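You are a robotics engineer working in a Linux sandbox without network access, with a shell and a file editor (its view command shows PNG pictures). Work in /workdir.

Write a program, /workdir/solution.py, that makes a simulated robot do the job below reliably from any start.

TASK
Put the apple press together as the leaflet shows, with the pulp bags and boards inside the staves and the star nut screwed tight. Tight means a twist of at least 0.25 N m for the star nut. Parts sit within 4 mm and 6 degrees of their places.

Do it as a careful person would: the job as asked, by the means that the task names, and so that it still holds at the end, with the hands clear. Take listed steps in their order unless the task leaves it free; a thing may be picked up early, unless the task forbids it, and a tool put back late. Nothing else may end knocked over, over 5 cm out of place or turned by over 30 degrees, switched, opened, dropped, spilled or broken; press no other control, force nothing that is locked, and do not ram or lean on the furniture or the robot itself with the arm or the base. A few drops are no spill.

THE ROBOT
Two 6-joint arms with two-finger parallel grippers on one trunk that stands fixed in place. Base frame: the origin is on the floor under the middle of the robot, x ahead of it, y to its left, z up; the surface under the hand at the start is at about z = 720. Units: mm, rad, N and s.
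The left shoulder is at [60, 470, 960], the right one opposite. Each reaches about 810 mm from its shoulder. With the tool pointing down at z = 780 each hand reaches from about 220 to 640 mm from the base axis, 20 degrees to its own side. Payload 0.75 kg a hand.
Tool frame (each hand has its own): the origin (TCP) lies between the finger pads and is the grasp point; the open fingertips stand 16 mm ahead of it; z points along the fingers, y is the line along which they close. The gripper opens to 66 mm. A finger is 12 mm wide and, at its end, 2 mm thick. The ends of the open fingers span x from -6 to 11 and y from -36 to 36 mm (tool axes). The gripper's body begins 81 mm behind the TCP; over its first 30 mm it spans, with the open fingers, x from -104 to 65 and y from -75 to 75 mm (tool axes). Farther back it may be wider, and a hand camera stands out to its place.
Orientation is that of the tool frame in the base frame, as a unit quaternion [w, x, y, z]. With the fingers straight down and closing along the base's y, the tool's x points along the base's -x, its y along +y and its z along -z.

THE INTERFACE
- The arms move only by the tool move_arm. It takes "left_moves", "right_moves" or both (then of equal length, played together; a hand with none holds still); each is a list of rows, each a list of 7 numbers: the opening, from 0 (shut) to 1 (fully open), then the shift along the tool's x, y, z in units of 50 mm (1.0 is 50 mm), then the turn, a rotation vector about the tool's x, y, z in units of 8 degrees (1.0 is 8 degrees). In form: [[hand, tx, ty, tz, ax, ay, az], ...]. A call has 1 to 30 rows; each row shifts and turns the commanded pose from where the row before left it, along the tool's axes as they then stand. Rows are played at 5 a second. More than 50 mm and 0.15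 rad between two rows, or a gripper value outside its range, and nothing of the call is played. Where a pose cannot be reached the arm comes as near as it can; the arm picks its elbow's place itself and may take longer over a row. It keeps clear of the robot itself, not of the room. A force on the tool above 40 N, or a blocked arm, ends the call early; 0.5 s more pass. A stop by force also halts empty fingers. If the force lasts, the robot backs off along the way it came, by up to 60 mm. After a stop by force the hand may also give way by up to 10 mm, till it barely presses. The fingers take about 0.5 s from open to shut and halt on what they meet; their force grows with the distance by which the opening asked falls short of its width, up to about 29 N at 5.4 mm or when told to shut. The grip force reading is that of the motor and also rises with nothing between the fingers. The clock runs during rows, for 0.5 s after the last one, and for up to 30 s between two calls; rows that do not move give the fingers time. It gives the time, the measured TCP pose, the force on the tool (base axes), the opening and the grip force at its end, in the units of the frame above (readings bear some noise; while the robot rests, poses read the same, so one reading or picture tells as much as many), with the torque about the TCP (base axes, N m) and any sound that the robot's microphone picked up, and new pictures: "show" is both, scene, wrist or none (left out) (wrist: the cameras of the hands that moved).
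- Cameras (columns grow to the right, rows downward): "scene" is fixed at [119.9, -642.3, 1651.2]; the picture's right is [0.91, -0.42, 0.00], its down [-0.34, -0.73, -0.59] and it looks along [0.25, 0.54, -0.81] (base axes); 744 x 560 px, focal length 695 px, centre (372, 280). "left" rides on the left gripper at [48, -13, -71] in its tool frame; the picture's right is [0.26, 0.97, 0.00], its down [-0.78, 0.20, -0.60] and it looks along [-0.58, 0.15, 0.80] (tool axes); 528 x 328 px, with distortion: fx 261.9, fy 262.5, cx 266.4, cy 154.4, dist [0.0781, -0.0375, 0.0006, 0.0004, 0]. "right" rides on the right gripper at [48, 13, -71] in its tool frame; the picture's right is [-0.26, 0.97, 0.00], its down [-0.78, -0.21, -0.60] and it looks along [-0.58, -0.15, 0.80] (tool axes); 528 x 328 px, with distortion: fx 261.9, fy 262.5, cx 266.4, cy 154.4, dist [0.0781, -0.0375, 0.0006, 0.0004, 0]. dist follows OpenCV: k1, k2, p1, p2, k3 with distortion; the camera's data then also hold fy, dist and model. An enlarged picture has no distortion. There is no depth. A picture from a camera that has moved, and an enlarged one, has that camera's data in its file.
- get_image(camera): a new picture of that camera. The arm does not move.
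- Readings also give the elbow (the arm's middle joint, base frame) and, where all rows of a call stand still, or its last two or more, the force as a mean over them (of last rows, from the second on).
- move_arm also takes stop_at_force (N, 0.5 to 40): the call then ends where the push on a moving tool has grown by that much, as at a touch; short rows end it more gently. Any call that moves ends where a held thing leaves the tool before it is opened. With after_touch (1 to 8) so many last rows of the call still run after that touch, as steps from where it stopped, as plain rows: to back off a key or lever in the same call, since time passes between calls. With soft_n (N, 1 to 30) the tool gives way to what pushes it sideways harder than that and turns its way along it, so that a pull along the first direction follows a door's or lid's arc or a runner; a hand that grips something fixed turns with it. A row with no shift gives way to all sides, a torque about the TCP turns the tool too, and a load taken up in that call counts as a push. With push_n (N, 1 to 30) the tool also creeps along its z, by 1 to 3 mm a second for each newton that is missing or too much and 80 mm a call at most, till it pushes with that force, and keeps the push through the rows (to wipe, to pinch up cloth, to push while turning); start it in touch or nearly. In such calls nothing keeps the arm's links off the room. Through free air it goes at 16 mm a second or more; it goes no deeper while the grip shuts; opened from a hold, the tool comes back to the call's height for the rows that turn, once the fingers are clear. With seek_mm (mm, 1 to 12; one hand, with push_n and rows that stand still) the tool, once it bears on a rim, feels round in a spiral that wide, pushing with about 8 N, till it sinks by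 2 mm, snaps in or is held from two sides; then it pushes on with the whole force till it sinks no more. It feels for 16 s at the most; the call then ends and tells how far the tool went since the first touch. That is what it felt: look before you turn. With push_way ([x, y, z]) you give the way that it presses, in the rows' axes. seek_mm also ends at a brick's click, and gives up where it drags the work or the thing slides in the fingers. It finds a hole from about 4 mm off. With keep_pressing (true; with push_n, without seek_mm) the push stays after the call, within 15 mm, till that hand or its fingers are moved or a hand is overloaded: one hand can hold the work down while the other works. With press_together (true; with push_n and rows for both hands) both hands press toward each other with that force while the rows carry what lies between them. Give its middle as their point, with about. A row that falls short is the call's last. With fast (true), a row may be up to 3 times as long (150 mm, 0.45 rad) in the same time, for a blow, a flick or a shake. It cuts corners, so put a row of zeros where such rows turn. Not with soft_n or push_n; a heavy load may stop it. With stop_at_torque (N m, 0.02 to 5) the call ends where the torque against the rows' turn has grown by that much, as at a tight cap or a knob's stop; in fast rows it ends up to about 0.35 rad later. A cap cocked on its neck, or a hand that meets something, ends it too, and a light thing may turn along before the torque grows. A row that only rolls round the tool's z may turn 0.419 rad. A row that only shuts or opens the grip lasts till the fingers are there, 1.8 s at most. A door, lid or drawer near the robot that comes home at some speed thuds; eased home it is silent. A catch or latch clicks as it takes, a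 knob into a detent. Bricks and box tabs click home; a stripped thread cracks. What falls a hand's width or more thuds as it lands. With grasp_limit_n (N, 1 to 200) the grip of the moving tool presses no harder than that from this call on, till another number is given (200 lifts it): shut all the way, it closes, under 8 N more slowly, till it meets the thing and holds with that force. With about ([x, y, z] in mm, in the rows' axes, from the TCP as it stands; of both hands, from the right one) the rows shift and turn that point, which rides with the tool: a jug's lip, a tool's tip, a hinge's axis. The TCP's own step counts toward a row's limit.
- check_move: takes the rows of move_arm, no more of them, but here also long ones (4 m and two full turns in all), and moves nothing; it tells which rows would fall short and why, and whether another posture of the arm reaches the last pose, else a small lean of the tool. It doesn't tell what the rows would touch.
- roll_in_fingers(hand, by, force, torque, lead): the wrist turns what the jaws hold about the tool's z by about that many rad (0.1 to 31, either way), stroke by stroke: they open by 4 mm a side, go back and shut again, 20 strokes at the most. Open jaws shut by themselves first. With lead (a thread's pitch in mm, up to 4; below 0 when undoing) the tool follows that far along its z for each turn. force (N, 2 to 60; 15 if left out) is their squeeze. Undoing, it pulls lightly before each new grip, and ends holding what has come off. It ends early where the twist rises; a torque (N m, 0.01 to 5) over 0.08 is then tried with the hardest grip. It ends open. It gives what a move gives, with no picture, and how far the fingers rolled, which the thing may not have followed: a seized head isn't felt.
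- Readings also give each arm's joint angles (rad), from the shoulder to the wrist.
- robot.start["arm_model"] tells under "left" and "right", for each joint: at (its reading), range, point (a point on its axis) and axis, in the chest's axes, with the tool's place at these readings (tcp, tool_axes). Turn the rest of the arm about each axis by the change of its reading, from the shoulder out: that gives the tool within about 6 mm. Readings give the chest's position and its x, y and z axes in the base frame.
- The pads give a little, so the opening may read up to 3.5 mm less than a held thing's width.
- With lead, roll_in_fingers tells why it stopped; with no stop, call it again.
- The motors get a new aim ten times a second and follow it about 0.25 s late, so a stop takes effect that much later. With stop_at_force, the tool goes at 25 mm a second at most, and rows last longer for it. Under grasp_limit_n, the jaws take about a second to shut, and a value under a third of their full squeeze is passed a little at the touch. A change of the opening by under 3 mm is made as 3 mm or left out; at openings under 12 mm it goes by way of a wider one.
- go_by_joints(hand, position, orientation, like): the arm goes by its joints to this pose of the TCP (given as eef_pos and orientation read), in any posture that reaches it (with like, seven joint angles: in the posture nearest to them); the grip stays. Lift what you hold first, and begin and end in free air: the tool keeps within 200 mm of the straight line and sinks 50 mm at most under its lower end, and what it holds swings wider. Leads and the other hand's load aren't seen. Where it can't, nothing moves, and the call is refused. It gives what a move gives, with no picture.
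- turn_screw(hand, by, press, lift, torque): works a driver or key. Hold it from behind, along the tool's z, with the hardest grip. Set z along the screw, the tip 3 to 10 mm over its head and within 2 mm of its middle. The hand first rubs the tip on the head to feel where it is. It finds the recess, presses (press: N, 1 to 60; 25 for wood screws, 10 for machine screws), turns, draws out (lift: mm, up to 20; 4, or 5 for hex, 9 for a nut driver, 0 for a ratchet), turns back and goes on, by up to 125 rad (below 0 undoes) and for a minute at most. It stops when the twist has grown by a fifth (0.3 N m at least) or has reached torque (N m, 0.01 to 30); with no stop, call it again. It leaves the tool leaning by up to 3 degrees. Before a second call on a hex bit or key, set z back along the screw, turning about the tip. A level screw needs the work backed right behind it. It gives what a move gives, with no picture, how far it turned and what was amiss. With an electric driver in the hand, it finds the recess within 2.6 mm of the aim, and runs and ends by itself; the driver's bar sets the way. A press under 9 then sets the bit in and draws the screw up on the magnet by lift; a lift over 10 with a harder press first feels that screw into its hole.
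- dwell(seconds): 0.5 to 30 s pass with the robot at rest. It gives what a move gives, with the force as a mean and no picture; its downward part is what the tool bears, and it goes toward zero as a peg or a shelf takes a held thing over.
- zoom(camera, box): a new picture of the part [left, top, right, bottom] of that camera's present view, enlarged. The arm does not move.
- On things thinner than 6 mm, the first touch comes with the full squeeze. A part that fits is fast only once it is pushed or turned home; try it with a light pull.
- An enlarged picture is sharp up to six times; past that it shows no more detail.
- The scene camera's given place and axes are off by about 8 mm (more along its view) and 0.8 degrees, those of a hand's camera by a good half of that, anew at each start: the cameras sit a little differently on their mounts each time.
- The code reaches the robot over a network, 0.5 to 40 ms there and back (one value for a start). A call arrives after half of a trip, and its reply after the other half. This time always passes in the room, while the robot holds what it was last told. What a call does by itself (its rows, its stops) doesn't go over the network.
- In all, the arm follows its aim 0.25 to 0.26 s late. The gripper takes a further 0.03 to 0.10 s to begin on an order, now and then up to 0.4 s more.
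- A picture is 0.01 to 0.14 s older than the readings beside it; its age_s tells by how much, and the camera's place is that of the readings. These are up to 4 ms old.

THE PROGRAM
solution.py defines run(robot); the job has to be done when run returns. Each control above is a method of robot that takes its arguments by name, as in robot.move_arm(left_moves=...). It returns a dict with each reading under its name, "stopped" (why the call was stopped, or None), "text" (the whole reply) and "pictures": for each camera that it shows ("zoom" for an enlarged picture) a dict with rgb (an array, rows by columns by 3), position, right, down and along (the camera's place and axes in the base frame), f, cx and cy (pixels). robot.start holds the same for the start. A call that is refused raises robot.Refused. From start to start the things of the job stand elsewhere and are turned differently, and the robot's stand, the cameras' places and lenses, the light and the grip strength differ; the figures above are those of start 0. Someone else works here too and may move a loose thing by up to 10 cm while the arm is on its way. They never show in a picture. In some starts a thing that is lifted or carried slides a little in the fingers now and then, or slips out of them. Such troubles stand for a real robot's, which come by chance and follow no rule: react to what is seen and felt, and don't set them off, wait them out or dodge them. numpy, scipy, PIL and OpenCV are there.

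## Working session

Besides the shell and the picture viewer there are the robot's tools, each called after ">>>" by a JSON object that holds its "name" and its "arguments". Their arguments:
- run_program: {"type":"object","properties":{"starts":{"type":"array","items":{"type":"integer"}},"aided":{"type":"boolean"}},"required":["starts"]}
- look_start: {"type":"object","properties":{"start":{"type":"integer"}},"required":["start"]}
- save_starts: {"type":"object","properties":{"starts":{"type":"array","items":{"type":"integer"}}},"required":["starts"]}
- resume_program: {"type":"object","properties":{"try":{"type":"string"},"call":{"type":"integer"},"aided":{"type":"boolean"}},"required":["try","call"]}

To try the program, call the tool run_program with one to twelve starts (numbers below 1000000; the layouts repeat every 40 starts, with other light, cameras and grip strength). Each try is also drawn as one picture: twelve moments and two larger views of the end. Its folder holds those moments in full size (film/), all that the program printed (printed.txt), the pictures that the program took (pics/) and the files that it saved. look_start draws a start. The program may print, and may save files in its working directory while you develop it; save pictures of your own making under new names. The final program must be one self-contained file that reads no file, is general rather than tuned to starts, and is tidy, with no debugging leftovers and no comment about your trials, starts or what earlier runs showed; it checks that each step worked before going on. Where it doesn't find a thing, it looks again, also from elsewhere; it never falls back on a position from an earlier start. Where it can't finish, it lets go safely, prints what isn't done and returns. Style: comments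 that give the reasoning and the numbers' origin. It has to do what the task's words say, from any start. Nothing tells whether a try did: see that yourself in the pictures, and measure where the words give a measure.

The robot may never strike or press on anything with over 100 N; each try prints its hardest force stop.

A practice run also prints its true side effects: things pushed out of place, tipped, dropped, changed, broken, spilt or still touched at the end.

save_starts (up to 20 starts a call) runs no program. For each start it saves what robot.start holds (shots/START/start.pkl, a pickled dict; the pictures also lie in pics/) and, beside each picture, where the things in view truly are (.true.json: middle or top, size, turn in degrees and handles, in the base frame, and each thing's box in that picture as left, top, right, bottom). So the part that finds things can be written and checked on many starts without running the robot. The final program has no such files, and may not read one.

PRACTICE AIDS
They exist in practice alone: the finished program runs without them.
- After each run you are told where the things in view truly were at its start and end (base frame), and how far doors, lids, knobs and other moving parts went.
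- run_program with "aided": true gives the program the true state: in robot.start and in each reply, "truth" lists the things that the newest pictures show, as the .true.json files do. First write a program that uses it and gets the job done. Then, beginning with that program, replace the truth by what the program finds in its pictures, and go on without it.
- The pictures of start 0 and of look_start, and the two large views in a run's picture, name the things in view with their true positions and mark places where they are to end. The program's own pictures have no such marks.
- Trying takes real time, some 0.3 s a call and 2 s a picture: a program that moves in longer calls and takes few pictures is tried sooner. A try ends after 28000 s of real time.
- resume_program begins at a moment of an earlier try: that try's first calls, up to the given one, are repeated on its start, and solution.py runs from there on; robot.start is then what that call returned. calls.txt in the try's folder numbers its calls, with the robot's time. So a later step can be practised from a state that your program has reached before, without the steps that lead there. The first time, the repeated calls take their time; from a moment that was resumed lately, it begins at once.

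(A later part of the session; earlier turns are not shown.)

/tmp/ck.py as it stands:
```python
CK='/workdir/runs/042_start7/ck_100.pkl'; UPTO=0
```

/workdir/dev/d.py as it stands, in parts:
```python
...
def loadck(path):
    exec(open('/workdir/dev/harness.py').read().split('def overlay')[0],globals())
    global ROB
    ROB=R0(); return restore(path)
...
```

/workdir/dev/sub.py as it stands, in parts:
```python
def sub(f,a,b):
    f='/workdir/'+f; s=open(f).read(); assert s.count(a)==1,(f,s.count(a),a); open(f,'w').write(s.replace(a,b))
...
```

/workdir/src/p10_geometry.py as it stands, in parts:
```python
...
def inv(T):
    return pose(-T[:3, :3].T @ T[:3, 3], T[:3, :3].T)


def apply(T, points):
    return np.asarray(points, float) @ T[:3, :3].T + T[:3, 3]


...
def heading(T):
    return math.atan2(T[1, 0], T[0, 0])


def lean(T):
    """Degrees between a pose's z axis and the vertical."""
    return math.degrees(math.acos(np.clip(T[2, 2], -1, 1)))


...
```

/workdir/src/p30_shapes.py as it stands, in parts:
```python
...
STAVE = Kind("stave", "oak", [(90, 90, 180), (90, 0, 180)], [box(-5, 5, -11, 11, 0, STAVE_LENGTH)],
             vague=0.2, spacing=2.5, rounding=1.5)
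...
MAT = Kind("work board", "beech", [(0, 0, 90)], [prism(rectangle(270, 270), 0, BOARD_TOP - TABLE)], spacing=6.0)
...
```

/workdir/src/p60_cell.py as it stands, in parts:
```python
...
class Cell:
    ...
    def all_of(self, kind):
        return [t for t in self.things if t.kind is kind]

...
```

```bash
cd /workdir && cat src/p72_survey.py src/p65_search.py
```

```text
# ------------------------------------------------------------------ survey

WORK_AREA = np.array([170, 780, -680, 600])     # x from, to, y from, to: the table as far as an arm reaches
TILE = 10.0             # the table is mapped in squares of this size
TILES = np.stack(np.meshgrid(np.arange(*WORK_AREA[:2], TILE), np.arange(*WORK_AREA[2:], TILE), TABLE, indexing="ij"), 3)
# Round the rim and on the spindle's top; a camera that has these in view sees the whole pan.
PAN_POINTS = np.r_[ring(circle(92, 16), 46), [[0, 0, SPINDLE_TOP]]]
SPOUT_POINTS = np.array([[0, -99, 30], [0, -104, 28], [0, -109, 24]])
PAN_DOUBT = spread((25, 25, 0.3), (0.03, 0.03, 5))      # it stands flat on the table
LIKE_ENOUGH = 0.33      # close up, parts come to a likeness of 0.45 to 0.8, and grain and shadows to under 0.25


def samples(thing, T=None):
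    """Some points all over a thing's surface, a little outside it; of the pan, those that parts do not cover."""
    if thing.kind is PAN:
        return apply(thing.T, PAN_POINTS)
    mesh = thing.kind.mesh
    some = slice(None, None, len(mesh.points) // 40 + 1)
    return apply(thing.T if T is None else T, mesh.points[some] + 0.5 * mesh.outward[some])


class Survey(Cell):
    """Finding the pan, calibrating on it, and finding everything else."""

    def __init__(self, robot):
        super().__init__(robot)
        self.pan = None
        self.bare = np.zeros(TILES.shape[:2])       # above 0 where the table was seen with nothing on it
        self.probe = Thing(self.belief, PAN, np.eye(4), spread(1, 1))      # stands in for candidates

    def nearest_arm(self, point):
        return min(self.arms, key=lambda arm: np.linalg.norm(point - shoulder(arm.sign)))

    def weigh(self, kind, T, doubt, pictures):
        """Fit a candidate: its likeness and its pose."""
        self.probe.kind = kind
        self.probe.put(T, doubt)
        fit = Fit(self.probe, pictures, self.bodies())
        return fit.likeness, fit.T

    # The pan is the landmark for everything else.

    def find_pan(self):
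        for arm in sorted(self.arms, key=lambda a: abs(a.tool[1, 3])):
            self.go(arm, HOME)
        for x, y in ((430, -30), (430, -30), (400, -220), (400, 160), (560, -30)):
            arm = self.arms[y < 0] if abs(y) > 100 else self.arms[self.random.integers(2)]
            q = self.viewpoint(arm, np.array([[x, y, TABLE + 40]]), (380, 430), (62, 88))
            if q is not None:
                self.go(arm, q)
                pictures = [self.picture(arm.camera)]
                weighed = [self.weigh(PAN, T, spread((6, 6, 0.3), (0.03, 0.03, 8)), pictures)
                           for T in search(PAN, pictures, WORK_AREA, TABLE, 5)]
                value, T = max(weighed, key=lambda w: w[0], default=(0, None))
                if value > LIKE_ENOUGH:
                    self.pan = self.add(PAN, shift(*T[:2, 3], TABLE) @ turn(Z, heading(T)), PAN_DOUBT)
                    return
        raise Stuck("the pan was not found")

    def calibrate(self):
        """Show the pan to each hand's camera from all sorts of postures."""
        views = []
        for arm in sorted(self.arms, key=lambda a: -effort(a.q, HOME)):
            been = [arm.q]

            def sameness(_, q):
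                distance = np.min([np.linalg.norm((q - b) * [2, 2, 2, 1, 1.5, 0.7], axis=1) for b in been], 0)
                return -2.5 * np.minimum(distance, 1.8)

            for elevation in ((65, 88), (50, 70), (30, 50), (55, 80), (30, 50), (40, 60)):
                points = samples(self.pan)
                q = self.viewpoint(arm, points, (240, 380), elevation, sameness, 0.75)
                if q is not None:
                    self.go(arm, q)
                    been.append(q)
                    views.append((self.picture(arm.camera, points, 35), [a.reading for a in self.arms]))
                    self.sight_pan([views[-1][0]])
            self.go(arm, HOME)
        # The first fits began degrees off, where errors do not add up linearly.  So all are done again.
        now = [a.reading for a in self.arms]
        for owner in self.arms + [a.camera for a in self.arms]:
            self.belief.restart(owner.block, np.diag(owner.doubt ** 2))
        self.pan.put(self.pan.T, PAN_DOUBT)
        good = []
        for picture, readings in views + [(None, now)]:
            for arm, reading in zip(self.arms, readings):
                arm.arrive(reading)
            if picture and self.sight_pan([picture]):
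                good.append(picture.freeze())
        if any(sum(p.camera is a.camera for p in good) < 3 for a in self.arms):
            raise Stuck("the arms could not be calibrated on the pan")
        self.find_spout(good)

    def sight_pan(self, pictures):
        """Correct cameras and arms by the pan, where these pictures show enough of it."""
        fit = self.fit(self.pan, pictures)
        good = fit.amount > 40 and fit.likeness > 0.3 and fit.surprise < 9
        if good:
            fit.accept()
        return good

    def find_spout(self, pictures):
        """Turn the pan's frame by whole pockets till its -y is where something red sticks out from the rim."""
        ways = [self.pan.T @ turn(Z, rad(30 * k)) for k in range(12)]
        red = []
        for T in ways:
            points = apply(T, SPOUT_POINTS)
            red.append(np.mean([0] + [v for p in pictures
                                      for v in p.colour_of(points, "red")[self.outside_pan(p, points)]]))
        order = np.argsort(red)
        if red[order[-1]] < red[order[-2]] + 0.15:
            raise Stuck("the pan's spout was not made out")
        self.pan.relabel(turn(Z, rad(30 * order[-1])))

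    def outside_pan(self, picture, points):
        """Which points a picture shows against something else than the pan."""
        eye = picture.T[:3, 3]
        beyond = points + (points - eye) * ((points[:, 2] - TABLE - 10) / (eye[2] - points[:, 2]))[:, None]
        return unhidden(picture, beyond, self.bodies())

    # The loose things.

    def cover(self, region, times):
        """Wide pictures, frozen, that show each place in a region so many times."""
        places = np.stack(np.meshgrid(np.arange(*region[:2], 45.0), np.arange(*region[2:], 45.0), TABLE + 25),
                          -1).reshape(-1, 3)
        places = places[np.linalg.norm(places - self.pan.middle, axis=1) > 110]
        lacking, pictures, eyes = np.full(len(places), float(times)), [], [np.zeros(3)]
        near = np.linalg.norm(places[:, None] - places, axis=2) < 130

        def sameness(T, _):
            return -np.minimum(np.min([np.linalg.norm(T[:, :3, 3] - e, axis=1) for e in eyes], 0), 150) / 100

        for arm in sorted(self.arms, key=lambda a: -effort(a.q, HOME)):
            mine = np.array([self.nearest_arm(p) is arm for p in places])
            for _ in range(3 * times):
                worst = np.argmax(near @ (lacking * mine))
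                if near[worst] @ (lacking * mine) < 5:
                    break
                some = near[worst] & (lacking > 0)
                q = self.viewpoint(arm, places[some], (300, 420), (48, 85), sameness, 0.7)
                if q is None:
                    lacking[some] *= 0.4
                    continue
                self.go(arm, q)
                pictures.append(self.picture(arm.camera))
                self.sight_pan(pictures[-1:])
                eyes.append(pictures[-1].freeze().T[:3, 3])
                seen = unhidden(pictures[-1], places, self.bodies()) & (np.linalg.norm(places - eyes[-1], axis=1) < 540)
                lacking = np.maximum(lacking - seen, 0)
        return pictures

    def candidates(self, kind, pictures, region, count, level=(TABLE + BOARD_TOP) / 2):
        """Places in frozen pictures where a thing of this kind may be, as (likeness, pose), the surest first."""
        weighed = []
        for T in search(kind, pictures, region, level, count):
            middle = apply(T, kind.mesh.middle)
            near = [p for p in pictures if unhidden(p, middle[None], self.bodies())[0]]
            near = sorted(near, key=lambda p: np.linalg.norm(p.T[:3, 3] - middle) / p.f)[:4]
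            if near and (kind in (RACK, MAT, LEAFLET) or self.over_table(middle)):
                doubt = spread((6, 6, 0.5), (0.1, 0.1, 2)) if kind in (RACK, MAT, LEAFLET) else spread(4, 4)
                value, T = self.weigh(kind, T, doubt, near)
                weighed.append((value * (0.7 if len(near) == 1 else 1), T))
        return sorted(weighed, key=lambda w: -w[0])

    def vacant(self, kind, T):
        """Whether a thing could be at T without lying in another."""
        others = Placed([s for t in self.things if t.kind not in (MAT, TRAY) for s in t.solids()])
        return Placed([(s, T) for s in kind.solids]).gap(others, 0) > -5

    def confirm(self, things):
        """Look closely at each thing from two directions.  Those that prove not to be there are returned."""
        ways = {t: [-Z] for t in things}        # from which it has been looked at
        good = {t: [] for t in things}          # the pictures that show it
        false = []

        def novelty(thing, eyes):
            way = (eyes - thing.middle) / np.linalg.norm(eyes - thing.middle, axis=-1, keepdims=True)
            return np.min([np.linalg.norm(way - old, axis=-1) for old in ways[thing]], 0)

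        def note(thing, way, picture):
            ways[thing].append(way)
            good[thing] += [picture.freeze()] if picture else []
            if len(good[thing]) == 2:
                self.ground(thing, good.pop(thing))
            elif len(ways[thing]) - len(good[thing]) > 2:
                false.append(thing)
                del good[thing]

        while good:
            target = min(good, key=lambda t: min(np.linalg.norm(t.middle - a.tool[:3, 3]) for a in self.arms))
            arm, q = self.nearest_arm(target.middle), None
            for share, far in ((0.9, 320), (0.6, 450)):
                q = q if q is not None else self.viewpoint(
                    arm, samples(target), (190, far), (35, 85),
                    lambda T, _: -4 * np.minimum(novelty(target, T[:, :3, 3]), 0.6), share, but=[target])
            if q is None:
                note(target, Z, None)
                continue
            self.go(arm, q)
            eye = arm.camera.T[:3, 3]
            for thing in list(good):
                bodies = self.bodies(but=[thing]) + self.robot_solids()
                if thing is target or (novelty(thing, eye) > 0.4 and np.linalg.norm(eye - thing.middle) < 400 and
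                                       self.in_sight(arm.camera.T, arm.camera, samples(thing), bodies) > 0.9):
                    picture = self.picture(arm.camera, samples(thing), 22)
                    fit = self.fit(thing, [picture])
                    if thing.kind is HOOP and fit.likeness > LIKE_ENOUGH:
                        self.find_lugs(thing, fit)
                        fit = self.fit(thing, [picture])
                    note(thing, unit(eye - thing.middle), picture if fit.likeness > LIKE_ENOUGH else None)
        return false

    def ground(self, thing, pictures):
        """Fit a thing to these pictures: flat on what is under it, unless some other pose fits clearly better.

        Left free, an outline can slip onto a shadow or an inner edge, which makes it some millimetres too low.
        """
        free = self.fit(thing, pictures)
        thing.put(free.T, spread(1.5, 1.5))
        T, (x, y, z) = thing.T, thing.middle
        rest = max((rest for rest, _ in thing.kind.rests), key=lambda rest: T[2, :3] @ rest[2, :3])
        level = BOARD_TOP if self.on_board(thing.middle[None]) else TABLE
        height = level + apply(rest, thing.kind.mesh.middle)[2]
        R = rot(np.cross(T[:3, :3] @ rest[2, :3], Z)) @ T[:3, :3]
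        flat = pose((x, y, height), R) @ shift(*-thing.kind.mesh.middle)
        corners = apply(flat, thing.kind.mesh.corners)
        # What sticks into a board when laid flat on the table is in truth propped on that board's edge.
        propped = level == TABLE and self.on_board(corners[corners[:, 2] < BOARD_TOP - 2], 3).any()
        if T[2, :3] @ rest[2, :3] > math.cos(rad(15)) and abs(z - height) < 14 and not propped:
            thing.put(flat, spread((4, 4, 0.3), (0.3, 0.3, 3)))
            fit = self.fit(thing, pictures)
            if fit.likeness > free.likeness - 0.08:
                thing.put(fit.T, spread((1.2, 1.2, 0.4), (0.4, 0.4, 1)))
            else:
                thing.put(T, spread(1.5, 1.5))

    def on_board(self, points, inset=0):
        """Which of these points lie over one of the work boards, by at least so many mm."""
        over = np.zeros(len(points), bool)
        for board in self.all_of(MAT) + self.all_of(TRAY):
            corners, at = board.kind.solids[0].corners[:, :2], apply(inv(board.T), points)[:, :2]
            over |= ((at > corners.min(0) + inset) & (at < corners.max(0) - inset)).all(1)
        return over

    def find_lugs(self, hoop, fit):
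        """The band fits equally well at any turn and outweighs the lugs, so they are sought by themselves."""
        lugs, turns = Mesh(*LUGS), np.radians(np.arange(-90, 90, 2.0))
        support = np.zeros(len(turns))
        for picture, d in zip(fit.pictures, fit.delta.reshape(-1, 7)):
            for k, angle in enumerate(turns):
                o = Outline(picture, lugs, moved(fit.start, d) @ turn(Z, angle), picture.robot_solids)
                edges = picture.edges_at(o.uv, direction_bins(o.normals), 2)
                red = picture.colour_at(o.within, "red")
                support[k] += o.weights @ (edges + 0.3 * red) / (o.weights.sum() + 10)
        best = turns[np.argmax(support + 0.02 * (turns == 0))]
        if abs(best) > rad(3):
            hoop.relabel(turn(Z, best))
            hoop.loosen(spread(0, (0, 0, 2)))

    def hunt(self, things, pictures, region):
        """Find these things in frozen pictures, and make sure of each.  Returns those that were not found."""
        self.things = [t for t in self.things if t not in things]
        kinds = dict.fromkeys(t.kind for t in things)
        places = {k: [T for value, T in self.candidates(k, pictures, region, 3 + 3 * sum(t.kind is k for t in things))
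                      if value > 0.15] for k in kinds}
        missing = list(things)
        for _ in range(4):
            tried = []
            for thing in missing:
                places[thing.kind] = [T for T in places[thing.kind] if self.vacant(thing.kind, T)]
                if places[thing.kind]:
                    thing.put(places[thing.kind].pop(0), spread(4, 4))
                    self.things.append(thing)
                    tried.append(thing)
            if not tried:
                break
            false = self.confirm(tried)
            self.things = [t for t in self.things if t not in false]
            missing = [t for t in missing if t not in self.things]
        return missing

    def find_leaflet(self):
        """It stands behind the pan, higher than anything else."""
        x, y = self.pan.T[:2, 3]
        pictures = []
        for arm in self.arms * 2:
            q = self.viewpoint(arm, np.array([[x + 250, y, TABLE + 110]]), (430, 600), (25, 55),
                               lambda T, _: -3 * T[:, 0, 2])
            if q is not None:
                self.go(arm, q)
                pictures.append(self.picture(arm.camera).freeze())
                self.go(arm, HOME)
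            if len(pictures) > 1:
                for value, T in self.candidates(LEAFLET, pictures, (x + 150, x + 480, y - 300, y + 300), 4, TABLE)[:1]:
                    if value > LIKE_ENOUGH:
                        self.add(LEAFLET, T, spread(2, 1))
                        self.unexplored = UNEXPLORED[:1]
                        return
        raise Stuck("the leaflet was not found")

    def find_boards(self, pictures):
        """The bare work board, and the one with the staves.  Returns whether both are known now."""
        if not self.all_of(TRAY):
            for value, T in self.candidates(RACK, pictures, WORK_AREA, 4, BOARD_TOP)[:1]:
                if value > 0.25:
                    self.add_rack(T, pictures)
        if self.all_of(TRAY) and not self.all_of(MAT):
            y = self.pan.T[1, 3]
            beyond = (WORK_AREA[2], y) if self.all_of(TRAY)[0].middle[1] > y else (y, WORK_AREA[3])
            for value, T in self.candidates(MAT, pictures, (*WORK_AREA[:2], *beyond), 6, TABLE)[:1]:
                if value > 0.3:
                    self.add(MAT, T, spread(2, 1))
        return bool(self.all_of(MAT))

    def add_rack(self, T, pictures):
        def wooden(T):
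            points = apply(T, ring(rectangle(100, 200) + [170, 0], 0))
            return np.mean([0] + [v for p in pictures for v in p.colour_of(points, "beech")[unhidden(p, points)]])

        # Shifted by one socket it would fit nearly as well, so those places are weighed too.
        near = sorted(pictures, key=lambda p: -unhidden(p, apply(T, RACK.mesh.corners)).sum())[:4]
        T = max((self.weigh(RACK, T @ shift(x, y), spread((2, 2, 0.5), (0.1, 0.1, 1)), near)
                 for x, y in ((0, 0), (0, 44), (0, -44), (62, 0), (-62, 0))), key=lambda w: w[0])[1]
        # Its board goes on for 250 mm on one side of the staves.
        T = max((T, T @ turn(Z, math.pi)), key=wooden)
        self.add(TRAY, T, spread(1, 0.5))
        for socket in SOCKETS:
            self.add(STAVE, T @ socket, spread((1.5, 1.5, 1), (1, 1, 2)))

    def map_table(self, pictures):
        """Its edges differ from start to start, and there are cloths and other things on it."""
        places = TILES.reshape(-1, 3)
        for picture in pictures:
            votes = unhidden(picture, places, self.bodies()) * (picture.colour_of(places, "blue") - 0.5)
            self.bare += votes.reshape(self.bare.shape)

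    def over_table(self, point):
        """Whether a point lies within the table's outline.  The floor beyond it has the colour of oak."""
        known = [TILES[ndimage.binary_opening(self.bare > 0, iterations=2)]]
        known += [apply(b.T, b.kind.solids[0].corners) for b in self.all_of(MAT) + self.all_of(TRAY) + [self.pan]]
        outline = cv2.convexHull(np.concatenate(known)[:, :2].astype(np.float32))
        return cv2.pointPolygonTest(outline, tuple(point[:2]), True) > -2 * TILE

    def level_under(self, kind, place, rest):
        """The height at which a thing would lie firmly there, on the bare table or a work board, or else None."""
        points = apply(rest, kind.mesh.points)
        shadow = np.mgrid[-1:1:7j, -1:1:7j].reshape(2, -1).T * (np.abs(points).max(0)[:2] + 6)
        shadow, feet = apply(place, ring(shadow, 0)), apply(place, points[points[:, 2] < 1])
        tiles = np.round((shadow - TILES[0, 0])[:, :2] / TILE).astype(int)
        bare = np.pad(self.bare, 1)[tuple(np.clip(tiles + 1, 0, np.array(self.bare.shape) + 1).T)] > 0
        if bare.all() and not self.on_board(shadow).any():
            return TABLE
        # It may stick out over a board's edge, as long as it is borne well past its middle in every direction.
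        spans = (feet - feet.mean(0))[:, :2] @ circle(1, 12).T
        borne = spans[self.on_board(feet, 4)].max(0, initial=0) > 0.4 * spans.max(0)
        return BOARD_TOP if borne.all() and (bare | self.on_board(shadow, -TILE)).all() else None

    def survey(self):
        self.find_pan()
        self.calibrate()
        self.find_leaflet()
        missing = [Thing(self.belief, kind, np.eye(4), spread(1, 1))
                   for kind in (HOOP, BAG, BAG, BLOCK, NUT, WASHER, BOARD, BOARD)]
        x, y = self.pan.T[:2, 3]
        # The parts are laid out within an arm's length of the pan; failing that, the whole table is searched.
        for region in (np.clip([x - 220, x + 200, y - 480, y + 440], WORK_AREA[[0, 0, 2, 2]], WORK_AREA[[1, 1, 3, 3]]),
                       WORK_AREA, WORK_AREA):
            pictures = self.cover(region, 3)
            complete = self.find_boards(pictures)
            self.map_table(pictures)
            missing = self.hunt(missing, pictures, WORK_AREA)
            if complete and not missing:
                self.unexplored = []
                return
        lost = [t.kind.name for t in missing] + [k.name for k in (TRAY, MAT) if not self.all_of(k)]
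        raise Stuck("not found: " + ", ".join(lost))


# --------------------------------------------------------------- searching

def unhidden(picture, points, bodies=()):
    """Which points (base axes) a picture shows, not behind the robot or these bodies."""
    view = inv(picture.T)
    seen = apply(view, points)
    shown = picture.shows(seen)
    shown[shown] = ~hidden(seen[shown], [(b, view @ T) for b, T in picture.robot_solids + list(bodies)])
    return shown


def sketch(picture, mesh, T):
    """A few points of a mesh's edges as a picture would show them, relative to the mesh's middle."""
    C = inv(picture.T) @ T
    index, outer = mesh.edges_from(inv(C)[:3, 3])
    points, outward = apply(C, mesh.points[index]), mesh.outward[index] @ C[:3, :3].T
    uv = picture.pixels(points)
    along = picture.pixels(points + 0.1 * mesh.tangents[index] @ C[:3, :3].T) - uv
    weights = np.cumsum(np.linalg.norm(along, axis=1) * mesh.lengths[index] * np.where(outer, 1.0, 0.5))
    count = int(30 + mesh.radius / 2)
    some = np.searchsorted(weights, (np.arange(count) + 0.5) / count * weights[-1])
    middle = picture.pixels(apply(C, mesh.middle))
    return (uv[some] - middle, direction_bins(along[some, ::-1] * [-1, 1]),
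            picture.pixels(points[some] - 3 * outward[some]) - middle,
            picture.pixels((points + 5 * outward)[some[outer[some]]]) - middle)


def search(kind, pictures, region, level, count, rests=None):
    """The likeliest poses of a thing that lies at about this level in (x from, to, y from, to), best first.

    Wherever the pictures show its colour, its edges are laid over them in every way that it can lie.
    """
    mesh, found = kind.mesh, []
    step = max(4.0, mesh.radius / 25)
    grid = np.stack(np.meshgrid(np.arange(*region[:2], step), np.arange(*region[2:], step)), -1).reshape(-1, 2)
    for rest, period in rests or kind.rests:
        places = np.c_[grid, np.full(len(grid), level + apply(rest, mesh.middle)[2])]
        shown = np.array([unhidden(p, places) for p in pictures])
        pixels = np.array([p.pixels(apply(inv(p.T), places)) for p in pictures], np.float32)
        px_per_mm = [p.f / np.linalg.norm(places[s] - p.T[:3, 3], axis=1).mean() if s.any() else 1
                     for p, s in zip(pictures, shown)]
        coloured = np.array([p.colour_at(uv, kind.colour, int(1.6 * mesh.radius * k) + 1)
                             for p, uv, k in zip(pictures, pixels, px_per_mm)]) > 0.16
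        worth = np.flatnonzero((coloured & shown).sum(0) > 0.65 * shown.sum(0))
        turns = math.ceil(period * mesh.radius / (1.9 * step))
        ways = [turn(Z, period * k / turns) @ rest for k in range(turns)]
        # Within a tile the thing looks the same but for a shift.
        tiles = np.unique(grid[worth] // (20 * step), axis=0, return_inverse=True)[1].ravel()
        for tile in np.unique(tiles):
            here = worth[tiles == tile]
            merit, views = np.zeros((turns, len(here))), np.full(len(here), 0.6)
            centre = shift(*grid[here].mean(0), level)
            for v in np.argsort(-shown[:, here].mean(1) * np.minimum(px_per_mm, 1.2))[:5]:
                if shown[v, here].any():
                    p, at, seen = pictures[v], pixels[v, here][:, None], shown[v, here]
                    blur = min((2, 4, 7), key=lambda b: abs(b - 0.75 * step * px_per_mm[v]))
                    views += seen
                    for k, way in enumerate(ways):
                        uv, bins, within, without = sketch(p, mesh, centre @ way)
                        merit[k] += seen * (p.edges_at(at + uv, bins, blur).mean(1)
                                            + 0.4 * p.colour_at(at + within, kind.colour).mean(1)
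                                            - 0.15 * p.colour_at(at + without, kind.colour).mean(1))
            merit /= views
            for i in np.argsort(-merit.max(0))[:6]:
                found.append((merit[:, i].max(), shift(*grid[here[i]], level) @ ways[merit[:, i].argmax()], id(rest)))
    kept = []
    for merit, T, rest in sorted(found, key=lambda f: -f[0]):
        if len(kept) < count and all(r != rest or apart(T @ shift(*mesh.middle), K @ shift(*mesh.middle))[0]
                                     > 0.3 * mesh.radius for K, r in kept):
            kept.append((T, rest))
    return [T for T, _ in kept]
```

```bash
cd /workdir && cat dev/harness.py dev/h_job.py dev/t_job.py dev/t_res.py dev/mk.sh dev/x_lib.py dev/x_bag.py; cat src/p20_kinematics.py
```

```text
# ---- dev harness: call counter, log, overlays, checkpoints
import pickle,time,traceback,os,io,sys
np.set_printoptions(precision=2,suppress=True,linewidth=220)
class Counted:
    def __init__(s,r): s.r=r; s.n=0; s.start=r.start; s.Refused=r.Refused; s.truth=r.start.get('truth'); s.last=r.start
    def __getattr__(s,k):
        f=getattr(s.r,k)
        def g(**kw):
            s.n+=1; r=f(**kw); s.last=r
            if r.get('truth'): s.truth=r['truth']
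            if r.get('stopped'): log('STOP',k,r['stopped'])
            return r
        return g
ROB=None; T0=time.time()
def log(*a):
    with open('log.txt','a') as f: print('%4d %5.0f'%(ROB.n if ROB else 0,(ROB.last.get('t') or 0) if ROB else 0),*['%.2f'%x if isinstance(x,float) else x for x in a],file=f)
def _statics():
    d={k:v for k,v in globals().items() if isinstance(v,(type,Kind,Mesh))}
    for k,v in list(d.items()):
        if isinstance(v,Kind): d[k+'.mesh']=v.mesh
    for k in('UNEXPLORED','FINGERS','PALM','LIMBS'):
        for i,v in enumerate(globals()[k]): d[f'{k}{i}']=v
    for i,v in enumerate([s for st in STEPS for s in st]): d[f'SEAT{i}']=v
    d['robot']=ROB; return d
def checkpoint(obj,tag):
    ids={id(v):k for k,v in _statics().items()}
    class P(pickle.Pickler):
        def persistent_id(s,o): return ids.get(id(o))
    for a in obj.arms: a.reply={k:v for k,v in a.reply.items() if k!='pictures'}
    later,obj.later=getattr(obj,'later',{}),{}
    with open(f'ck_{ROB.n}.pkl','wb') as f: P(f).dump(obj)
    obj.later=later
    log('CHECKPOINT',tag)
def vec(arm,k): return np.array(arm.reply[arm.name+"_"+k])
def restore(path):
    d=_statics()
    class U(pickle.Unpickler):
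        def persistent_load(s,k): return d[k]
    ROB.n=int(path.rsplit('_',1)[1][:-4]); return U(open(path,'rb')).load()
def overlay(p,items):
    im=p.rgb.copy()
    for o,col in items:
        for u in o.uv: cv2.circle(im,tuple(int(round(x*16)) for x in u),12,col,-1,cv2.LINE_AA,4)
    return im
_fit=Cell.fit; FITS=[0]
def _logfit(self,thing,pictures):
    f=_fit(self,thing,pictures); FITS[0]+=1; os.makedirs('dbg',exist_ok=True); d=difference(f.T,thing.T)
    log('  fit',FITS[0],thing.kind.name,''.join(p.camera.name[0] for p in pictures),'like %.2f score %.2f col %.2f n %.0f surp %.1f'%(f.likeness,f.score,f.colour,f.amount,f.surprise),'moved',d[:3],np.degrees(d[3:]))
    for p,o in zip(pictures,f.outlines(f.delta)):
        cv2.imwrite('dbg/%04d_%03d_%s_%s.jpg'%(ROB.n,FITS[0],thing.kind.name.split()[0],p.camera.name[0]),overlay(p,[(o,(0,255,0))])[...,::-1])
    return f
Cell.fit=_logfit
def begin(robot):
    global ROB; ROB=Counted(robot); return ROB
def describe(c):
    for t in c.things:
        if t.kind is not STAVE: log(t.kind.name,centre(t),'z',t.T[2,3],'lean',lean(t.T),'yaw',math.degrees(heading(t.T)))
    for a in c.arms: log(a.name,'off',np.degrees(a.errors[:6]),'base',a.errors[24:],'cast',a.camera.cast)
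def logged(cls,name,fmt):
    f=getattr(cls,name)
    def g(self,*a,**k):
        r=f(self,*a,**k); log(name,*fmt(self,r,*a,**k)); return r
    setattr(cls,name,g)
logged(Survey,'candidates',lambda s,r,kind,*a:(kind.name,' | '.join('%.2f (%.0f,%.0f) l%.0f'%(v,*apply(T,kind.mesh.middle)[:2],lean(T)) for v,T in r[:5])))
logged(Survey,'confirm',lambda s,r,things:([t.kind.name for t in things],'false:',[t.kind.name for t in r]))
_cover=Survey.cover
def _savecover(self,*a):
    r=_cover(self,*a); os.makedirs('dbg',exist_ok=True); log('cover',len(r))
    for i,p in enumerate(r): cv2.imwrite('dbg/%04d_cover%02d.jpg'%(ROB.n,i),p.rgb[...,::-1])
    return r
Survey.cover=_savecover
def centre(t): return t.middle
# ---- dev: logging of the job's steps
def _seatname(s): return '%s%d'%(s.kind.name,round(math.degrees(heading(s.local))/30)%12) if s else 'station'
def rel(th,goal):
    d=difference(th.T,goal); R=goal[:3,:3]; return 'off',R.T@d[:3],np.degrees(R.T@d[3:])
logged(Planner,'order',lambda s,r,kind:[_seatname(x) for x in r])
logged(Planner,'plan',lambda s,r,seat,things,*a:(_seatname(seat),r.arm.name,'held' if r.source.thing.holder else centre(r.source.thing),'->',_seatname(r.target.seat),r.goal[:3,3],'cost',r.cost,'tilt %.0f'%(180-lean(r.grasp)),'w',float(r.width),'way',r.target.way[-1][:3,3]))
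logged(Hands,'take',lambda s,r,t:(r,'width',float(t.arm.width),'of',float(t.width)))
logged(Hands,'arrive',lambda s,r,t:(r,*rel(t.arm.load,t.goal),'grasp off %.1f mm %.1f deg'%apart(inv(t.arm.load.local),t.grasp)))
logged(Hands,'enter',lambda s,r,arm,goal,m:(r,*rel(arm.load,goal),'F',vec(arm,'wrist_force')))
logged(Hands,'deliver',lambda s,r,t,*a:(r,*rel(t.source.thing,t.goal)))
logged(Hands,'sink',lambda s,r,arm,goal,h:(h,*rel(arm.load,goal),'F',vec(arm,'wrist_force')))
_br=Hands.bring
def _logbr(s,arm,T,on,pt,*a):
    m=lambda:T[:3,:3].T@(apply(arm.tool,pt)-apply(T,pt)); b=m(); n=ROB.n; r=_br(s,arm,T,on,pt,*a); log('bring (tool axes)',b,'->',m(),ROB.n-n); return r
Hands.bring=_logbr
def truth_of(c,th):
    r=ROB.get_image(camera='scene'); tr=r.get('truth') or []; key=dict(bag='bag',board='board',stave='stave').get(th.kind.name,th.kind.name)
    T=[t for t in tr if key in t['name']]; pn=[t for t in tr if 'pan' in t['name']]
    if not T or not pn: return None
    P=shift(*pn[0]['centre'][:2],720)@turn(Z,rad(pn[0]['yaw']))@shift(0,11); near=apply(inv(c.pan.T),centre(th)); t=min(T,key=lambda t:np.linalg.norm(apply(inv(P),t['centre'])-near))
    d=apply(inv(P),t['centre'])-near
    return (d,t['yaw']-pn[0]['yaw'],t['tilt']) if np.linalg.norm(d)<25 else None
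_fill=Job.fill
def _logfill(s,seat):
    _fill(s,seat); th=[t for t in s.things if t.seat is seat][0]
    log('FILLED',_seatname(seat),'misfit %.1f mm %.1f deg'%tuple(misfit(th,s.pan.T@seat.local)),*(['truth-belief',truth_of(s,th)] if ROB.truth else [])); checkpoint(s,_seatname(seat))
Job.fill=_logfill
_fa=Job.find_again
def _logfa(s,th): log('LOST',th.kind.name,centre(th),'held' if th.holder else ''); _fa(s,th); log('FOUND',th.kind.name,centre(th),'lean',lean(th.T))
Job.find_again=_logfa
def adopt(c):
    "an old checkpoint becomes a Job"
    c.__class__=Job
    for k,v in dict(later={},sighted={},tight=False,cameras=[c.scene]+[a.camera for a in c.arms]).items(): c.__dict__.setdefault(k,v)
    for t in c.things+[c.probe]: t.__dict__.setdefault('seat',None); t.__dict__.setdefault('carrier',t.__dict__.pop('holder',None))
    c.__dict__.setdefault('turned',0.); c.__dict__.setdefault('friction',[.15])
    for a in c.arms: a.both=c.arms; a.__dict__.setdefault('gripped',0.); a.__dict__.setdefault('command',forward(a.sign,a.aim))
    return c
_lg=Hands.let_go
def _loglg(s,arm,o):
    if not arm.load: log('let go of nothing, width',float(arm.width))
    _lg(s,arm,o)
Hands.let_go=_loglg
def sounds(arm): return [l for l in arm.reply['text'].splitlines() if 'sound' in l.lower() or 'hear' in l.lower()]
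logged(Job,'follow_nut',lambda s,r,nut:(r,'yaw',math.degrees(heading(nut.T)),'lean',lean(nut.T),'pan',s.pan.T[:2,3],math.degrees(heading(s.pan.T))))
logged(Job,'screw',lambda s,r,nut:(r,))
_wi=Hands.wind
def _logwi(s,arm,T,n,a,*p,**k):
    try: _wi(s,arm,T,n,a,*p,**k)
    finally: log('wind %.0f got %.1f'%(math.degrees(a),math.degrees(heading(T@inv(arm.tool)))),'F',vec(arm,'wrist_force'),'T',vec(arm,'wrist_torque'),'w',float(arm.width),sounds(arm))
Hands.wind=_logwi
_cg=Counted.__getattr__
def _cget(s,k):
    f=_cg(s,k)
    def g(**kw):
        r=f(**kw); x=[l for l in r.get('text','').splitlines() if 'sound' in l.lower() or 'heard' in l.lower()]
        if x: log('SOUND',x)
        return r
    return g
Counted.__getattr__=_cget
_ro=Cell.route
def _logro(s,arm,q0,q1,*a):
    g=[Placed(arm.with_load(q)).gap(Placed(s.other(arm).with_load(s.other(arm).q)),40) for q in(q0,q1)]
    if min(g)<25: log('CLOSE to other arm',arm.name,np.array(g))
    return _ro(s,arm,q0,q1,*a)
Cell.route=_logro
_sv=Survey.survey
def _logsv(s): _sv(s); describe(s); checkpoint(s,"surveyed")
Survey.survey=_logsv
def finish(c,work):
    for step in (work,c.withdraw):
        try: step()
        except Exception: log(traceback.format_exc()); print('FAILED',traceback.format_exc().splitlines()[-1])
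    print('calls',ROB.n,'real',round(time.time()-T0),'cpu',round(time.process_time()),'undone:',c.undone())
def run(robot):
    c=Job(begin(robot)); finish(c,c.work)
# resume: the checkpoint is chosen by matching the robot's readings
import glob
def pick(robot,pattern):
    for f in sorted(glob.glob(pattern),reverse=True):
        c=restore(f)
        if all(np.abs(a.reading-read_joints(robot.start,a.name)).max()<.01 for a in c.arms): log('restored',f); return adopt(c)
    c=adopt(restore(sorted(glob.glob(pattern))[-1])); log('readings differ')
    for a in c.arms: a.take(robot.start); a.anchor()
    return c
def run(robot):
    r=begin(robot); c=pick(robot,CK)
    try:
        for kind in dict.fromkeys(step[0].kind for step in STEPS[:UPTO]): c.put_in(kind)
    except Exception: log(traceback.format_exc()); print('FAILED',traceback.format_exc().splitlines()[-1])
    print('calls',r.n,'real',round(time.time()-T0),'cpu',round(time.process_time()),'seated',sum(t.seat is not None for t in c.things))
#!/bin/bash
# dev/mk.sh 'checkpoint glob' UPTO [tail]
echo "CK='/workdir/runs/$1'; UPTO=$2" > /tmp/ck.py
cd /workdir && python dev/build.py dev/harness.py dev/h_job.py /tmp/ck.py dev/t_res.py $3
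def snap(c,tag,th):
    for cam in c.cameras:
        if c.sees(cam,th)>0.1:
            p=c.picture(cam,samples(th),40); cv2.imwrite('dbg/%04d_snap_%s_%s.jpg'%(ROB.n,tag,cam.name),p.rgb[...,::-1])
def state(tag,arm,th):
    r=ROB.get_image(camera='scene'); tr=[t for t in r.get('truth') or [] if th.kind.name in t['name']]
    t=min(tr,key=lambda t:np.linalg.norm(np.array(t['centre'])-th.middle)) if tr else None
    log(tag,'w',float(arm.width),'tool',arm.tool[:3,3],'lead',arm.lead,'F',vec(arm,'wrist_force'),'truth',t and (t['centre'],t['yaw'],t['tilt']))

def tipgrasp(arm,th,p1,p2,ahead):
    "fingertips' inner edges at p1, p2 (thing axes)"
    p1,p2=np.array(p1,float),np.array(p2,float); best=None
    for sy in(1,-1):
        y=sy*unit(p1-p2); z=unit(ahead-y*(y@ahead)); R=np.c_[np.cross(y,z),y,z]; G=pose((p1+p2)/2-R@[3,0,16],R)
        q=arm.joints_for(th.T@G); gap=Placed(arm.solids(q,60)[2:]).gap(C.obstacles(arm,[th]),20); log('q',q,'gap',gap)
        if reachable(q) and gap>4 and (best is None or abs(q[5])<best[0]): best=abs(q[5]),G
    return best[1],np.linalg.norm(p1-p2)
def relook(c,th): return c.look(th,[spread((1,1,.3),(.3,.3,1)),spread((6,6,1),(1,1,8)),spread((20,20,1),(1,1,15))])
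def run(robot):
    global C
    r=begin(robot); C=c=pick(robot,CK); os.makedirs('dbg',exist_ok=True)
    try:
        bag=max(c.loose(BAG),key=lambda t:lean(t.T)); arm=c.arms[1]; log('bag',bag.middle,bag.T[:3,:3])
        c.go(c.arms[0],HOME)
        d=9.; half=10.; h=math.sqrt(2500-half**2)-9
        R=np.c_[Z,np.cross(-Y,Z),-Y]; G=pose(np.array([0,h+9,85-d])-R@[3,0,16],R)
        arm.set_opening(2*half); arm.anchor()
        c.approach(arm,shift(z=30)@bag.T@G); relook(c,bag); T=bag.T; tool=T@G; ax=unit(T[:3,2]*[1,1,0]); log('bag',bag.middle,'lean',lean(bag.T))
        arm.glide(shift(z=5)@tool,speed=.35); c.bring(arm,shift(z=5)@tool,tool,PAD,1.0,3); snap(c,'piv0',bag)
        pivot=apply(T,[0,9,85]); tip=apply(tool,[3,0,16]); k=np.cross(Z,ax)
        def at(a):
            p=pivot+rot(k*rad(a))@(tip-pivot)+ax*np.interp(a,(0,4,20,40,90),(0,6,0,-7,-7))-Z*np.interp(a,(0,30,45),(3,3,1))
            R=rot(k*rad(min(a,64)))@tool[:3,:3]; return pose(p-R@[3,0,16],R)
        def lead(): return forward(arm.sign,arm.goal)[:3,3]-forward(arm.sign,arm.reading)[:3,3]
        arm.glide(at(0),speed=.1,gain=0); state('pressed',arm,bag)
        A=[1,2,4,7,11,16,22,29,36.5,44,51.5,59,66.5,74,80]
        arm.follow(list(arm.joints_for(np.array([at(a) for a in A]))),gain=0); F=vec(arm,'wrist_force')
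        log('pivot','F',F@ax,F[2],'lead',lead()@ax,lead()[2],'low',Placed(arm.solids()[2:]).low[:,2].min()); snap(c,'piv',bag)
        arm.glide(arm.tool@shift(z=-50),gain=0); snap(c,'end',bag)
    except Exception: log(traceback.format_exc()); print('FAILED',traceback.format_exc().splitlines()[-1])


# -------------------------------------------------------------- kinematics
# Link lengths and ranges are those of robot.start["arm_model"], turned back to zero angles.
# Joints: waist, shoulder, elbow, forearm roll, wrist pitch, tool roll.  The left arm's three
# roll axes point the other way; `sign` is -1 for it and +1 for the right arm.

LINKS = np.array([[0, 0, 0], [0, 0, 0], [59.55, 0, 300], [0, 0, 200], [0, 0, 100], [0, 0, 104.7]])
TCP_BEYOND_ROLL = 95.0
WRIST_TO_TCP = 199.7
Q_LOW = np.array([-1.9, -1.2, 0.42, -2.6, 0.22, -2.93])     # inside the ranges, and off the stretched
Q_HIGH = np.array([1.9, 1.17, 2.9, 2.6, 2.1, 2.93])         # elbow and the straight wrist
# (link, kg, centre of mass): typical of this class of arm; only the proportions matter.
MASSES = [(1, 0.79, (21, 0, 226)), (2, 0.32, (0, 0, 106)), (3, 0.41, (0, 0, 51)),
          (4, 0.12, (-10, 0, 47)), (5, 0.84, (-17, 0, 5))]


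def shoulder(sign):
    return np.array([60.0, -470.0 * sign, 960.0])


def link_frames(sign, q):
    """Poses of the six links and, last, of the tool, for angles of shape (..., 6)."""
    q = np.asarray(q, float)
    T = pose(shoulder(sign))
    frames = []
    for j in range(6):
        a, b, angle = (0, 1, sign * q[..., j]) if j in (0, 3, 5) else (2, 0, q[..., j])
        step = np.tile(pose(LINKS[j]), q.shape[:-1] + (1, 1))
        step[..., a, a] = step[..., b, b] = np.cos(angle)
        step[..., b, a] = np.sin(angle)
        step[..., a, b] = -np.sin(angle)
        T = T @ step
        frames.append(T)
    return frames + [T @ shift(z=TCP_BEYOND_ROLL)]


def forward(sign, q):
    return link_frames(sign, q)[-1]


def joint_twists(sign, q):
    """6 x 6: the tool's twist about the base origin (shift, turn) for a unit turn of each joint."""
    frames = link_frames(sign, q)
    axes = [sign * F[:3, 2] if j in (0, 3, 5) else F[:3, 1] for j, F in enumerate(frames[:6])]
    return np.array([np.r_[skew(F[:3, 3]) @ a, a] for F, a in zip(frames, axes)]).T


def weight_torques(sign, q):
    """Torque (N m) of the arm's own weight about each joint."""
    frames, twists = link_frames(sign, q), joint_twists(sign, q)
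    torques = np.zeros(6)
    for link, kg, centre in MASSES:
        x, y, _ = apply(frames[link], centre)
        torques[:link + 1] -= 9.81e-3 * kg * (twists[2] + y * twists[3] - x * twists[4])[:link + 1]
    return torques


def inverse(sign, T):
    """Joint angles (elbow up, wrist bent down) for tool poses of shape (..., 4, 4)."""
    w = T[..., :3, 3] - WRIST_TO_TCP * T[..., :3, 2] - shoulder(sign)
    upper, crank = math.hypot(59.55, 300), math.atan2(59.55, 300)
    bend = np.arccos(np.clip(((w ** 2).sum(-1) - upper ** 2 - 300 ** 2) / (600 * upper), -1, 1))
    q = np.zeros(w.shape[:-1] + (6,))
    q[..., 0] = sign * np.arctan2(w[..., 1], w[..., 0])
    q[..., 1] = (np.arctan2(np.hypot(w[..., 0], w[..., 1]), w[..., 2]) - crank
                 - np.arctan2(300 * np.sin(bend), upper + 300 * np.cos(bend)))
    q[..., 2] = bend + crank
    M = np.swapaxes(link_frames(sign, q)[2][..., :3, :3], -1, -2) @ T[..., :3, :3]
    q[..., 3] = sign * np.arctan2(M[..., 1, 2], M[..., 0, 2])
    q[..., 4] = np.arccos(np.clip(M[..., 2, 2], -1, 1))
    q[..., 5] = sign * np.arctan2(M[..., 2, 1], -M[..., 2, 0])
    return q
```

```bash
cd /workdir && cat dev/d.py | head -40; cat dev/why.py | head -30; ls runs/042_start7 runs/042_start15 runs/050_start7; cat > /tmp/a.py <<'E'
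exec(open('/workdir/dev/d.py').read())
for f in ('042_start7/ck_100.pkl','042_start15/ck_95.pkl'):
    c=loadck('/workdir/runs/'+f)
    m=c.all_of(MAT)[0]
    print(f,'mat',m.middle,math.degrees(heading(m.T)),'pan',c.pan.middle)
    for t in c.things:
        if t.kind not in (STAVE,MAT): print('  ',t.kind.name,t.middle,'in mat',apply(inv(m.T),t.middle),'lean %.0f'%lean(t.T),'axis',(inv(m.T)@t.T)[:3,2])
E
python /tmp/a.py
```

```text
import glob,pickle,time,sys
for f in sorted(glob.glob('/workdir/src/p*.py')): exec(compile(open(f).read(),f,'exec'))
from PIL import Image
np.set_printoptions(precision=2,suppress=True,linewidth=200)
def show(ims,cols=2,out='/tmp/v.png'):
    h=max(i.shape[0] for i in ims); w=max(i.shape[1] for i in ims); M=np.zeros((h*((len(ims)+cols-1)//cols),w*cols,3),np.uint8)
    for k,i in enumerate(ims): M[k//cols*h:k//cols*h+i.shape[0],k%cols*w:k%cols*w+i.shape[1]]=i
    Image.fromarray(M).save(out)
def draw(p,items,scale=1,col=(0,255,0),im=None,occl=True):
    if im is None: im=cv2.resize(p.rgb,None,fx=scale,fy=scale,interpolation=cv2.INTER_AREA if scale<1 else cv2.INTER_CUBIC)
    for k,(m,T) in enumerate(items):
        for u in Outline(p,m,T,(items[:k]+items[k+1:]+p.robot_solids) if occl else []).uv:
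            cv2.circle(im,tuple(int(round(x*16)) for x in (u+.5)*scale-.5),10,col,-1,cv2.LINE_AA,4)
    return im
def label(im,t): cv2.putText(im,str(t),(4,16),0,.5,(0,0,0),3); cv2.putText(im,str(t),(4,16),0,.5,(255,255,255),1); return im
class R0: pass
def load(n,run='013'):
    D=pickle.load(open(f'/workdir/runs/{run}_start{n}/rec.pkl','rb')); r=R0(); r.start=D['start']; return Cell(r),D
def goto(c,d):
    for a,q,w in zip(c.arms,d['q'],d['w']): a.arrive(q); a.width=w
    return Picture(dict(scene=c.scene,left=c.arms[0].camera,right=c.arms[1].camera)[d['cam']],d['data'],c.robot_solids())
def truepan(D): tp=[t for t in D['truth'] if 'pan' in t['name']][0]; return shift(*tp['centre'][:2],720)@turn(Z,rad(tp['yaw']))@shift(0,11)
STARTS=[0,1,2,4,6,7,13,15,17]
def truerack(D):
    S=[t for t in D['truth'] if 'stave' in t['name']]; c=np.array([t['centre'][:2] for t in S]); return shift(*(c.min(0)+c.max(0))/2,729)@turn(Z,rad(S[0]['yaw']+90))
def calibrated(n):
    c,D=load(n); P=truepan(D); K=truerack(D)
    pan=c.add(PAN,P,spread((.4,.4,.3),(.03,.03,.4))); rack=c.add(RACK,K,spread((1,1,.3),(.03,.03,.5)))
    for it in range(2):
        pics=[]
        for d in D['rec']:
            p=goto(c,d); p.tag=d['tag']
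            for th in (pan,rack)[:it+1]:
                f=c.fit(th,[p])
                if f.score>0.4 and f.amount>40: f.accept()
            pics.append(p.freeze())
        if it==0:
            for o in c.arms+[a.camera for a in c.arms]+[c.scene]: c.belief.restart(o.block,np.diag(o.doubt**2))
            pan.put(P,spread((.4,.4,.3),(.03,.03,.4)))
    for p in pics: p.maps={}
# python dev/why.py RUN/ck_N.pkl KIND
exec(open('/workdir/dev/d.py').read())
c=loadck('/workdir/runs/'+sys.argv[1]); kind=globals()[sys.argv[2]]; g=GRASPS[kind]
print('pan',c.pan.T[:2,3],'%.0f'%math.degrees(heading(c.pan.T)))
for th in c.loose(kind):
    s=c.source(th); print('thing',centre(th),'yaw %.0f lean %.0f'%(math.degrees(heading(th.T)),lean(th.T)),[(a.name,'%.2f'%s.least(a,s.grasps).min(),'%.2f'%Transfer([a],[(s,Held(th,s.grasps))]).cost) for a in c.arms])
for seat in c.open_seats([s for st in STEPS for s in st if s.kind is kind]):
    B=c.berths(seat,th); print('seat',round(math.degrees(heading(c.pan.T@seat.local))),len(B),[(a.name,'%.2f'%min([np.inf]+[b.least(a,g).min() for b in B]),'%.2f'%Transfer([a],[(Held(th,b.grasps),b) for b in B]).cost) for a in c.arms])
    for a in c.arms:
        ok=[(min(b.cost(a,g,k)[0] for b in B)+g.costs[k],k) for k in range(len(g.poses))] if B else []
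        for v,k in sorted(ok)[:6]:
            if v<np.inf: print('   ',a.name,k,'%.2f'%v,'z',g.poses[k][:3,2],'y',g.poses[k][:3,1],'at',apply(g.poses[k],PAD))
runs/042_start15:
calls.txt
ck_95.pkl
dbg
film
film.png
log.txt
pics
printed.txt
solution.py

runs/042_start7:
calls.txt
ck_100.pkl
dbg
film
film.png
log.txt
pics
printed.txt
solution.py

runs/050_start7:
calls.txt
dbg
film
film.png
log.txt
pics
printed.txt
solution.py
042_start7/ck_100.pkl mat [ 483.13 -218.78  723.87] 2.3330154533919054 pan [488.06  68.73 822.16]
   pan [488.06  68.73 822.16] in mat [ 16.61 287.07 102.81] lean 0 axis [-0. -0.  1.]
   leaflet [813.32  46.83 848.92] in mat [340.71 251.94 129.63] lean 0 axis [-0.  0.  1.]
   rack's board [408.21 325.47 733.33] in mat [-52.7  546.85  13.98] lean 0 axis [-0.  0.  1.]
   hoop [560.99 401.8  751.64] in mat [103.05 616.9   32.33] lean 0 axis [-0.  0.  1.]
   bag [ 365.15 -430.29  739.41] in mat [-126.5  -206.53   20.01] lean 89 axis [ 0.26 -0.96  0.03]
   bag [351.29 -87.64 771.73] in mat [-126.4   136.4    52.34] lean 0 axis [-0.  0.  1.]
   block [ 481.56 -110.99  743.05] in mat [  2.82 107.77  23.69] lean 0 axis [ 0.01 -0.    1.  ]
   nut [ 477.29 -382.56  739.36] in mat [ -12.51 -163.41   19.98] lean 54 axis [ 0.27 -0.76  0.59]
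   washer [ 482.93 -218.35  734.92] in mat [-0.19  0.45 15.55] lean 0 axis [ 0. -0.  1.]
   board [ 365.85 -239.18  736.96] in mat [-118.01  -15.61   17.57] lean 1 axis [-0.01 -0.    1.  ]
   board [ 574.46 -146.49  736.89] in mat [94.19 68.52 17.54] lean 0 axis [-0.  0.  1.]
042_start15/ck_95.pkl mat [ 375.99 -310.45  724.16] 1.8192424745748774 pan [388.06 -32.91 822.2 ]
   pan [388.06 -32.91 822.2 ] in mat [ 20.84 277.02 102.55] lean 0 axis [ 0. -0.  1.]
   leaflet [ 688.61 -112.7   849.2 ] in mat [318.69 187.73 129.66] lean 0 axis [-0.  0.  1.]
   rack's board [294.54 228.38 733.46] in mat [-64.3  541.14  13.77] lean 0 axis [-0.  0.  1.]
   hoop [440.84 292.21 751.32] in mat [ 83.94 600.29  31.69] lean 0 axis [0.   0.01 1.  ]
   bag [ 265.7  -113.01  742.36] in mat [-103.98  200.84   22.66] lean 90 axis [ 0.1  1.  -0. ]
   bag [ 281.94 -381.86  762.95] in mat [-96.29 -68.39  43.25] lean 2 axis [ 0.02 -0.01  1.  ]
   block [ 274.58 -270.29  743.24] in mat [-100.09   43.35   23.53] lean 0 axis [0. 0. 1.]
   nut [ 374.2  -495.21  733.44] in mat [  -7.66 -184.62   13.78] lean 0 axis [ 0.   -0.01  1.  ]
   washer [ 396.74 -301.49  735.01] in mat [21.02  8.29 15.35] lean 0 axis [-0.  0.  1.]
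   board [ 503.56 -428.02  736.65] in mat [ 123.76 -121.57   17.04] lean 1 axis [-0.01 -0.01  1.  ]
   board [ 455.89 -220.28  733.41] in mat [82.72 87.58 13.78] lean 3 axis [-0.03  0.04  1.  ]
```

```bash
cd /workdir && python - <<'E'
exec(open('/workdir/dev/sub.py').read())
f='dev/x_bag.py'
s=open(f).read()
s=s.replace("d=9.; half=10.;","d=8.; half=28.;").replace("(0,6,0,-7,-7)","(0,6,0,-5,-5)").replace("min(a,64)","min(a,45)").replace("66.5,74,80]","66.5,74,81,86]")
open(f,'w').write(s)
E
dev/mk.sh '042_start7/ck_100.pkl' 0 "dev/x_lib.py dev/x_bag.py"; cat dev/sub.py
```

```text
2813 lines
def sub(f,a,b):
    f='/workdir/'+f; s=open(f).read(); assert s.count(a)==1,(f,s.count(a),a); open(f,'w').write(s.replace(a,b))
def cut(f,a,z,b=''):
    "replace from the start of text a up to (not including) text z"
    f='/workdir/'+f; s=open(f).read(); i=s.index(a); j=s.index(z,i) if z else len(s); open(f,'w').write(s[:i]+b+s[j:])
```

>>> {"name": "resume_program", "arguments": {"try": "042_start7", "call": 100, "aided": true}}

```text
start 7: the program ran to its end; ended at 202 s after 20 calls; force stops 0; side effects: none; picture: runs/051_start7/film.png
truly, at the start (base frame, mm): apple press pan middle [475.0, 73.0, 810.0], turned -85.0 degrees; oak stave middle [372.0, 440.0, 789.0], turned -90.0 degrees; oak stave middle [372.0, 396.0, 789.0], turned -90.0 degrees; oak stave middle [372.0, 352.0, 789.0], turned -90.0 degrees; oak stave middle [372.0, 308.0, 789.0], turned -90.0 degrees; oak stave middle [372.0, 264.0, 789.0], turned -90.0 degrees; oak stave middle [372.0, 220.0, 789.0], turned -90.0 degrees; oak stave middle [434.0, 440.0, 789.0], turned -90.0 degrees; oak stave middle [434.0, 352.0, 789.0], turned -90.0 degrees; oak stave middle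 [434.0, 308.0, 789.0], turned -90.0 degrees; oak stave middle [434.0, 264.0, 789.0], turned -90.0 degrees; oak stave middle [434.0, 220.0, 789.0], turned -90.0 degrees; basket hoop middle [555.0, 407.0, 751.0], turned 18.0 degrees; pulp bag middle [351.0, -83.0, 771.0], turned 0.0 degrees; half-round pressing board middle [574.0, -142.0, 737.0], turned -87.0 degrees; pulp bag middle [367.0, -427.0, 741.0], turned 18.0 degrees
truly, at the end (base frame, mm): apple press pan middle [475.0, 73.0, 810.0], turned -85.0 degrees; oak stave middle [372.0, 440.0, 789.0], turned -90.0 degrees; oak stave middle [372.0, 396.0, 789.0], turned -90.0 degrees; oak stave middle [372.0, 352.0, 789.0], turned -90.0 degrees; oak stave middle [372.0, 308.0, 789.0], turned -90.0 degrees; oak stave middle [372.0, 264.0, 789.0], turned -90.0 degrees; oak stave middle [372.0, 220.0, 789.0], turned -90.0 degrees; oak stave middle [434.0, 440.0, 789.0], turned -90.0 degrees; oak stave middle [434.0, 396.0, 789.0], turned -90.0 degrees; oak stave middle [434.0, 352.0, 789.0], turned -90.0 degrees; oak stave middle [434.0, 308.0, 789.0], turned -90.0 degrees; oak stave middle [434.0, 264.0, 789.0], turned -90.0 degrees; oak stave middle [434.0, 220.0, 789.0], turned -90.0 degrees; basket hoop middle [555.0, 407.0, 751.0], turned 18.0 degrees; pulp bag middle [351.0, -83.0, 771.0], turned 0.0 degrees; half-round pressing board middle [574.0, -142.0, 737.0], turned -87.0 degrees
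```

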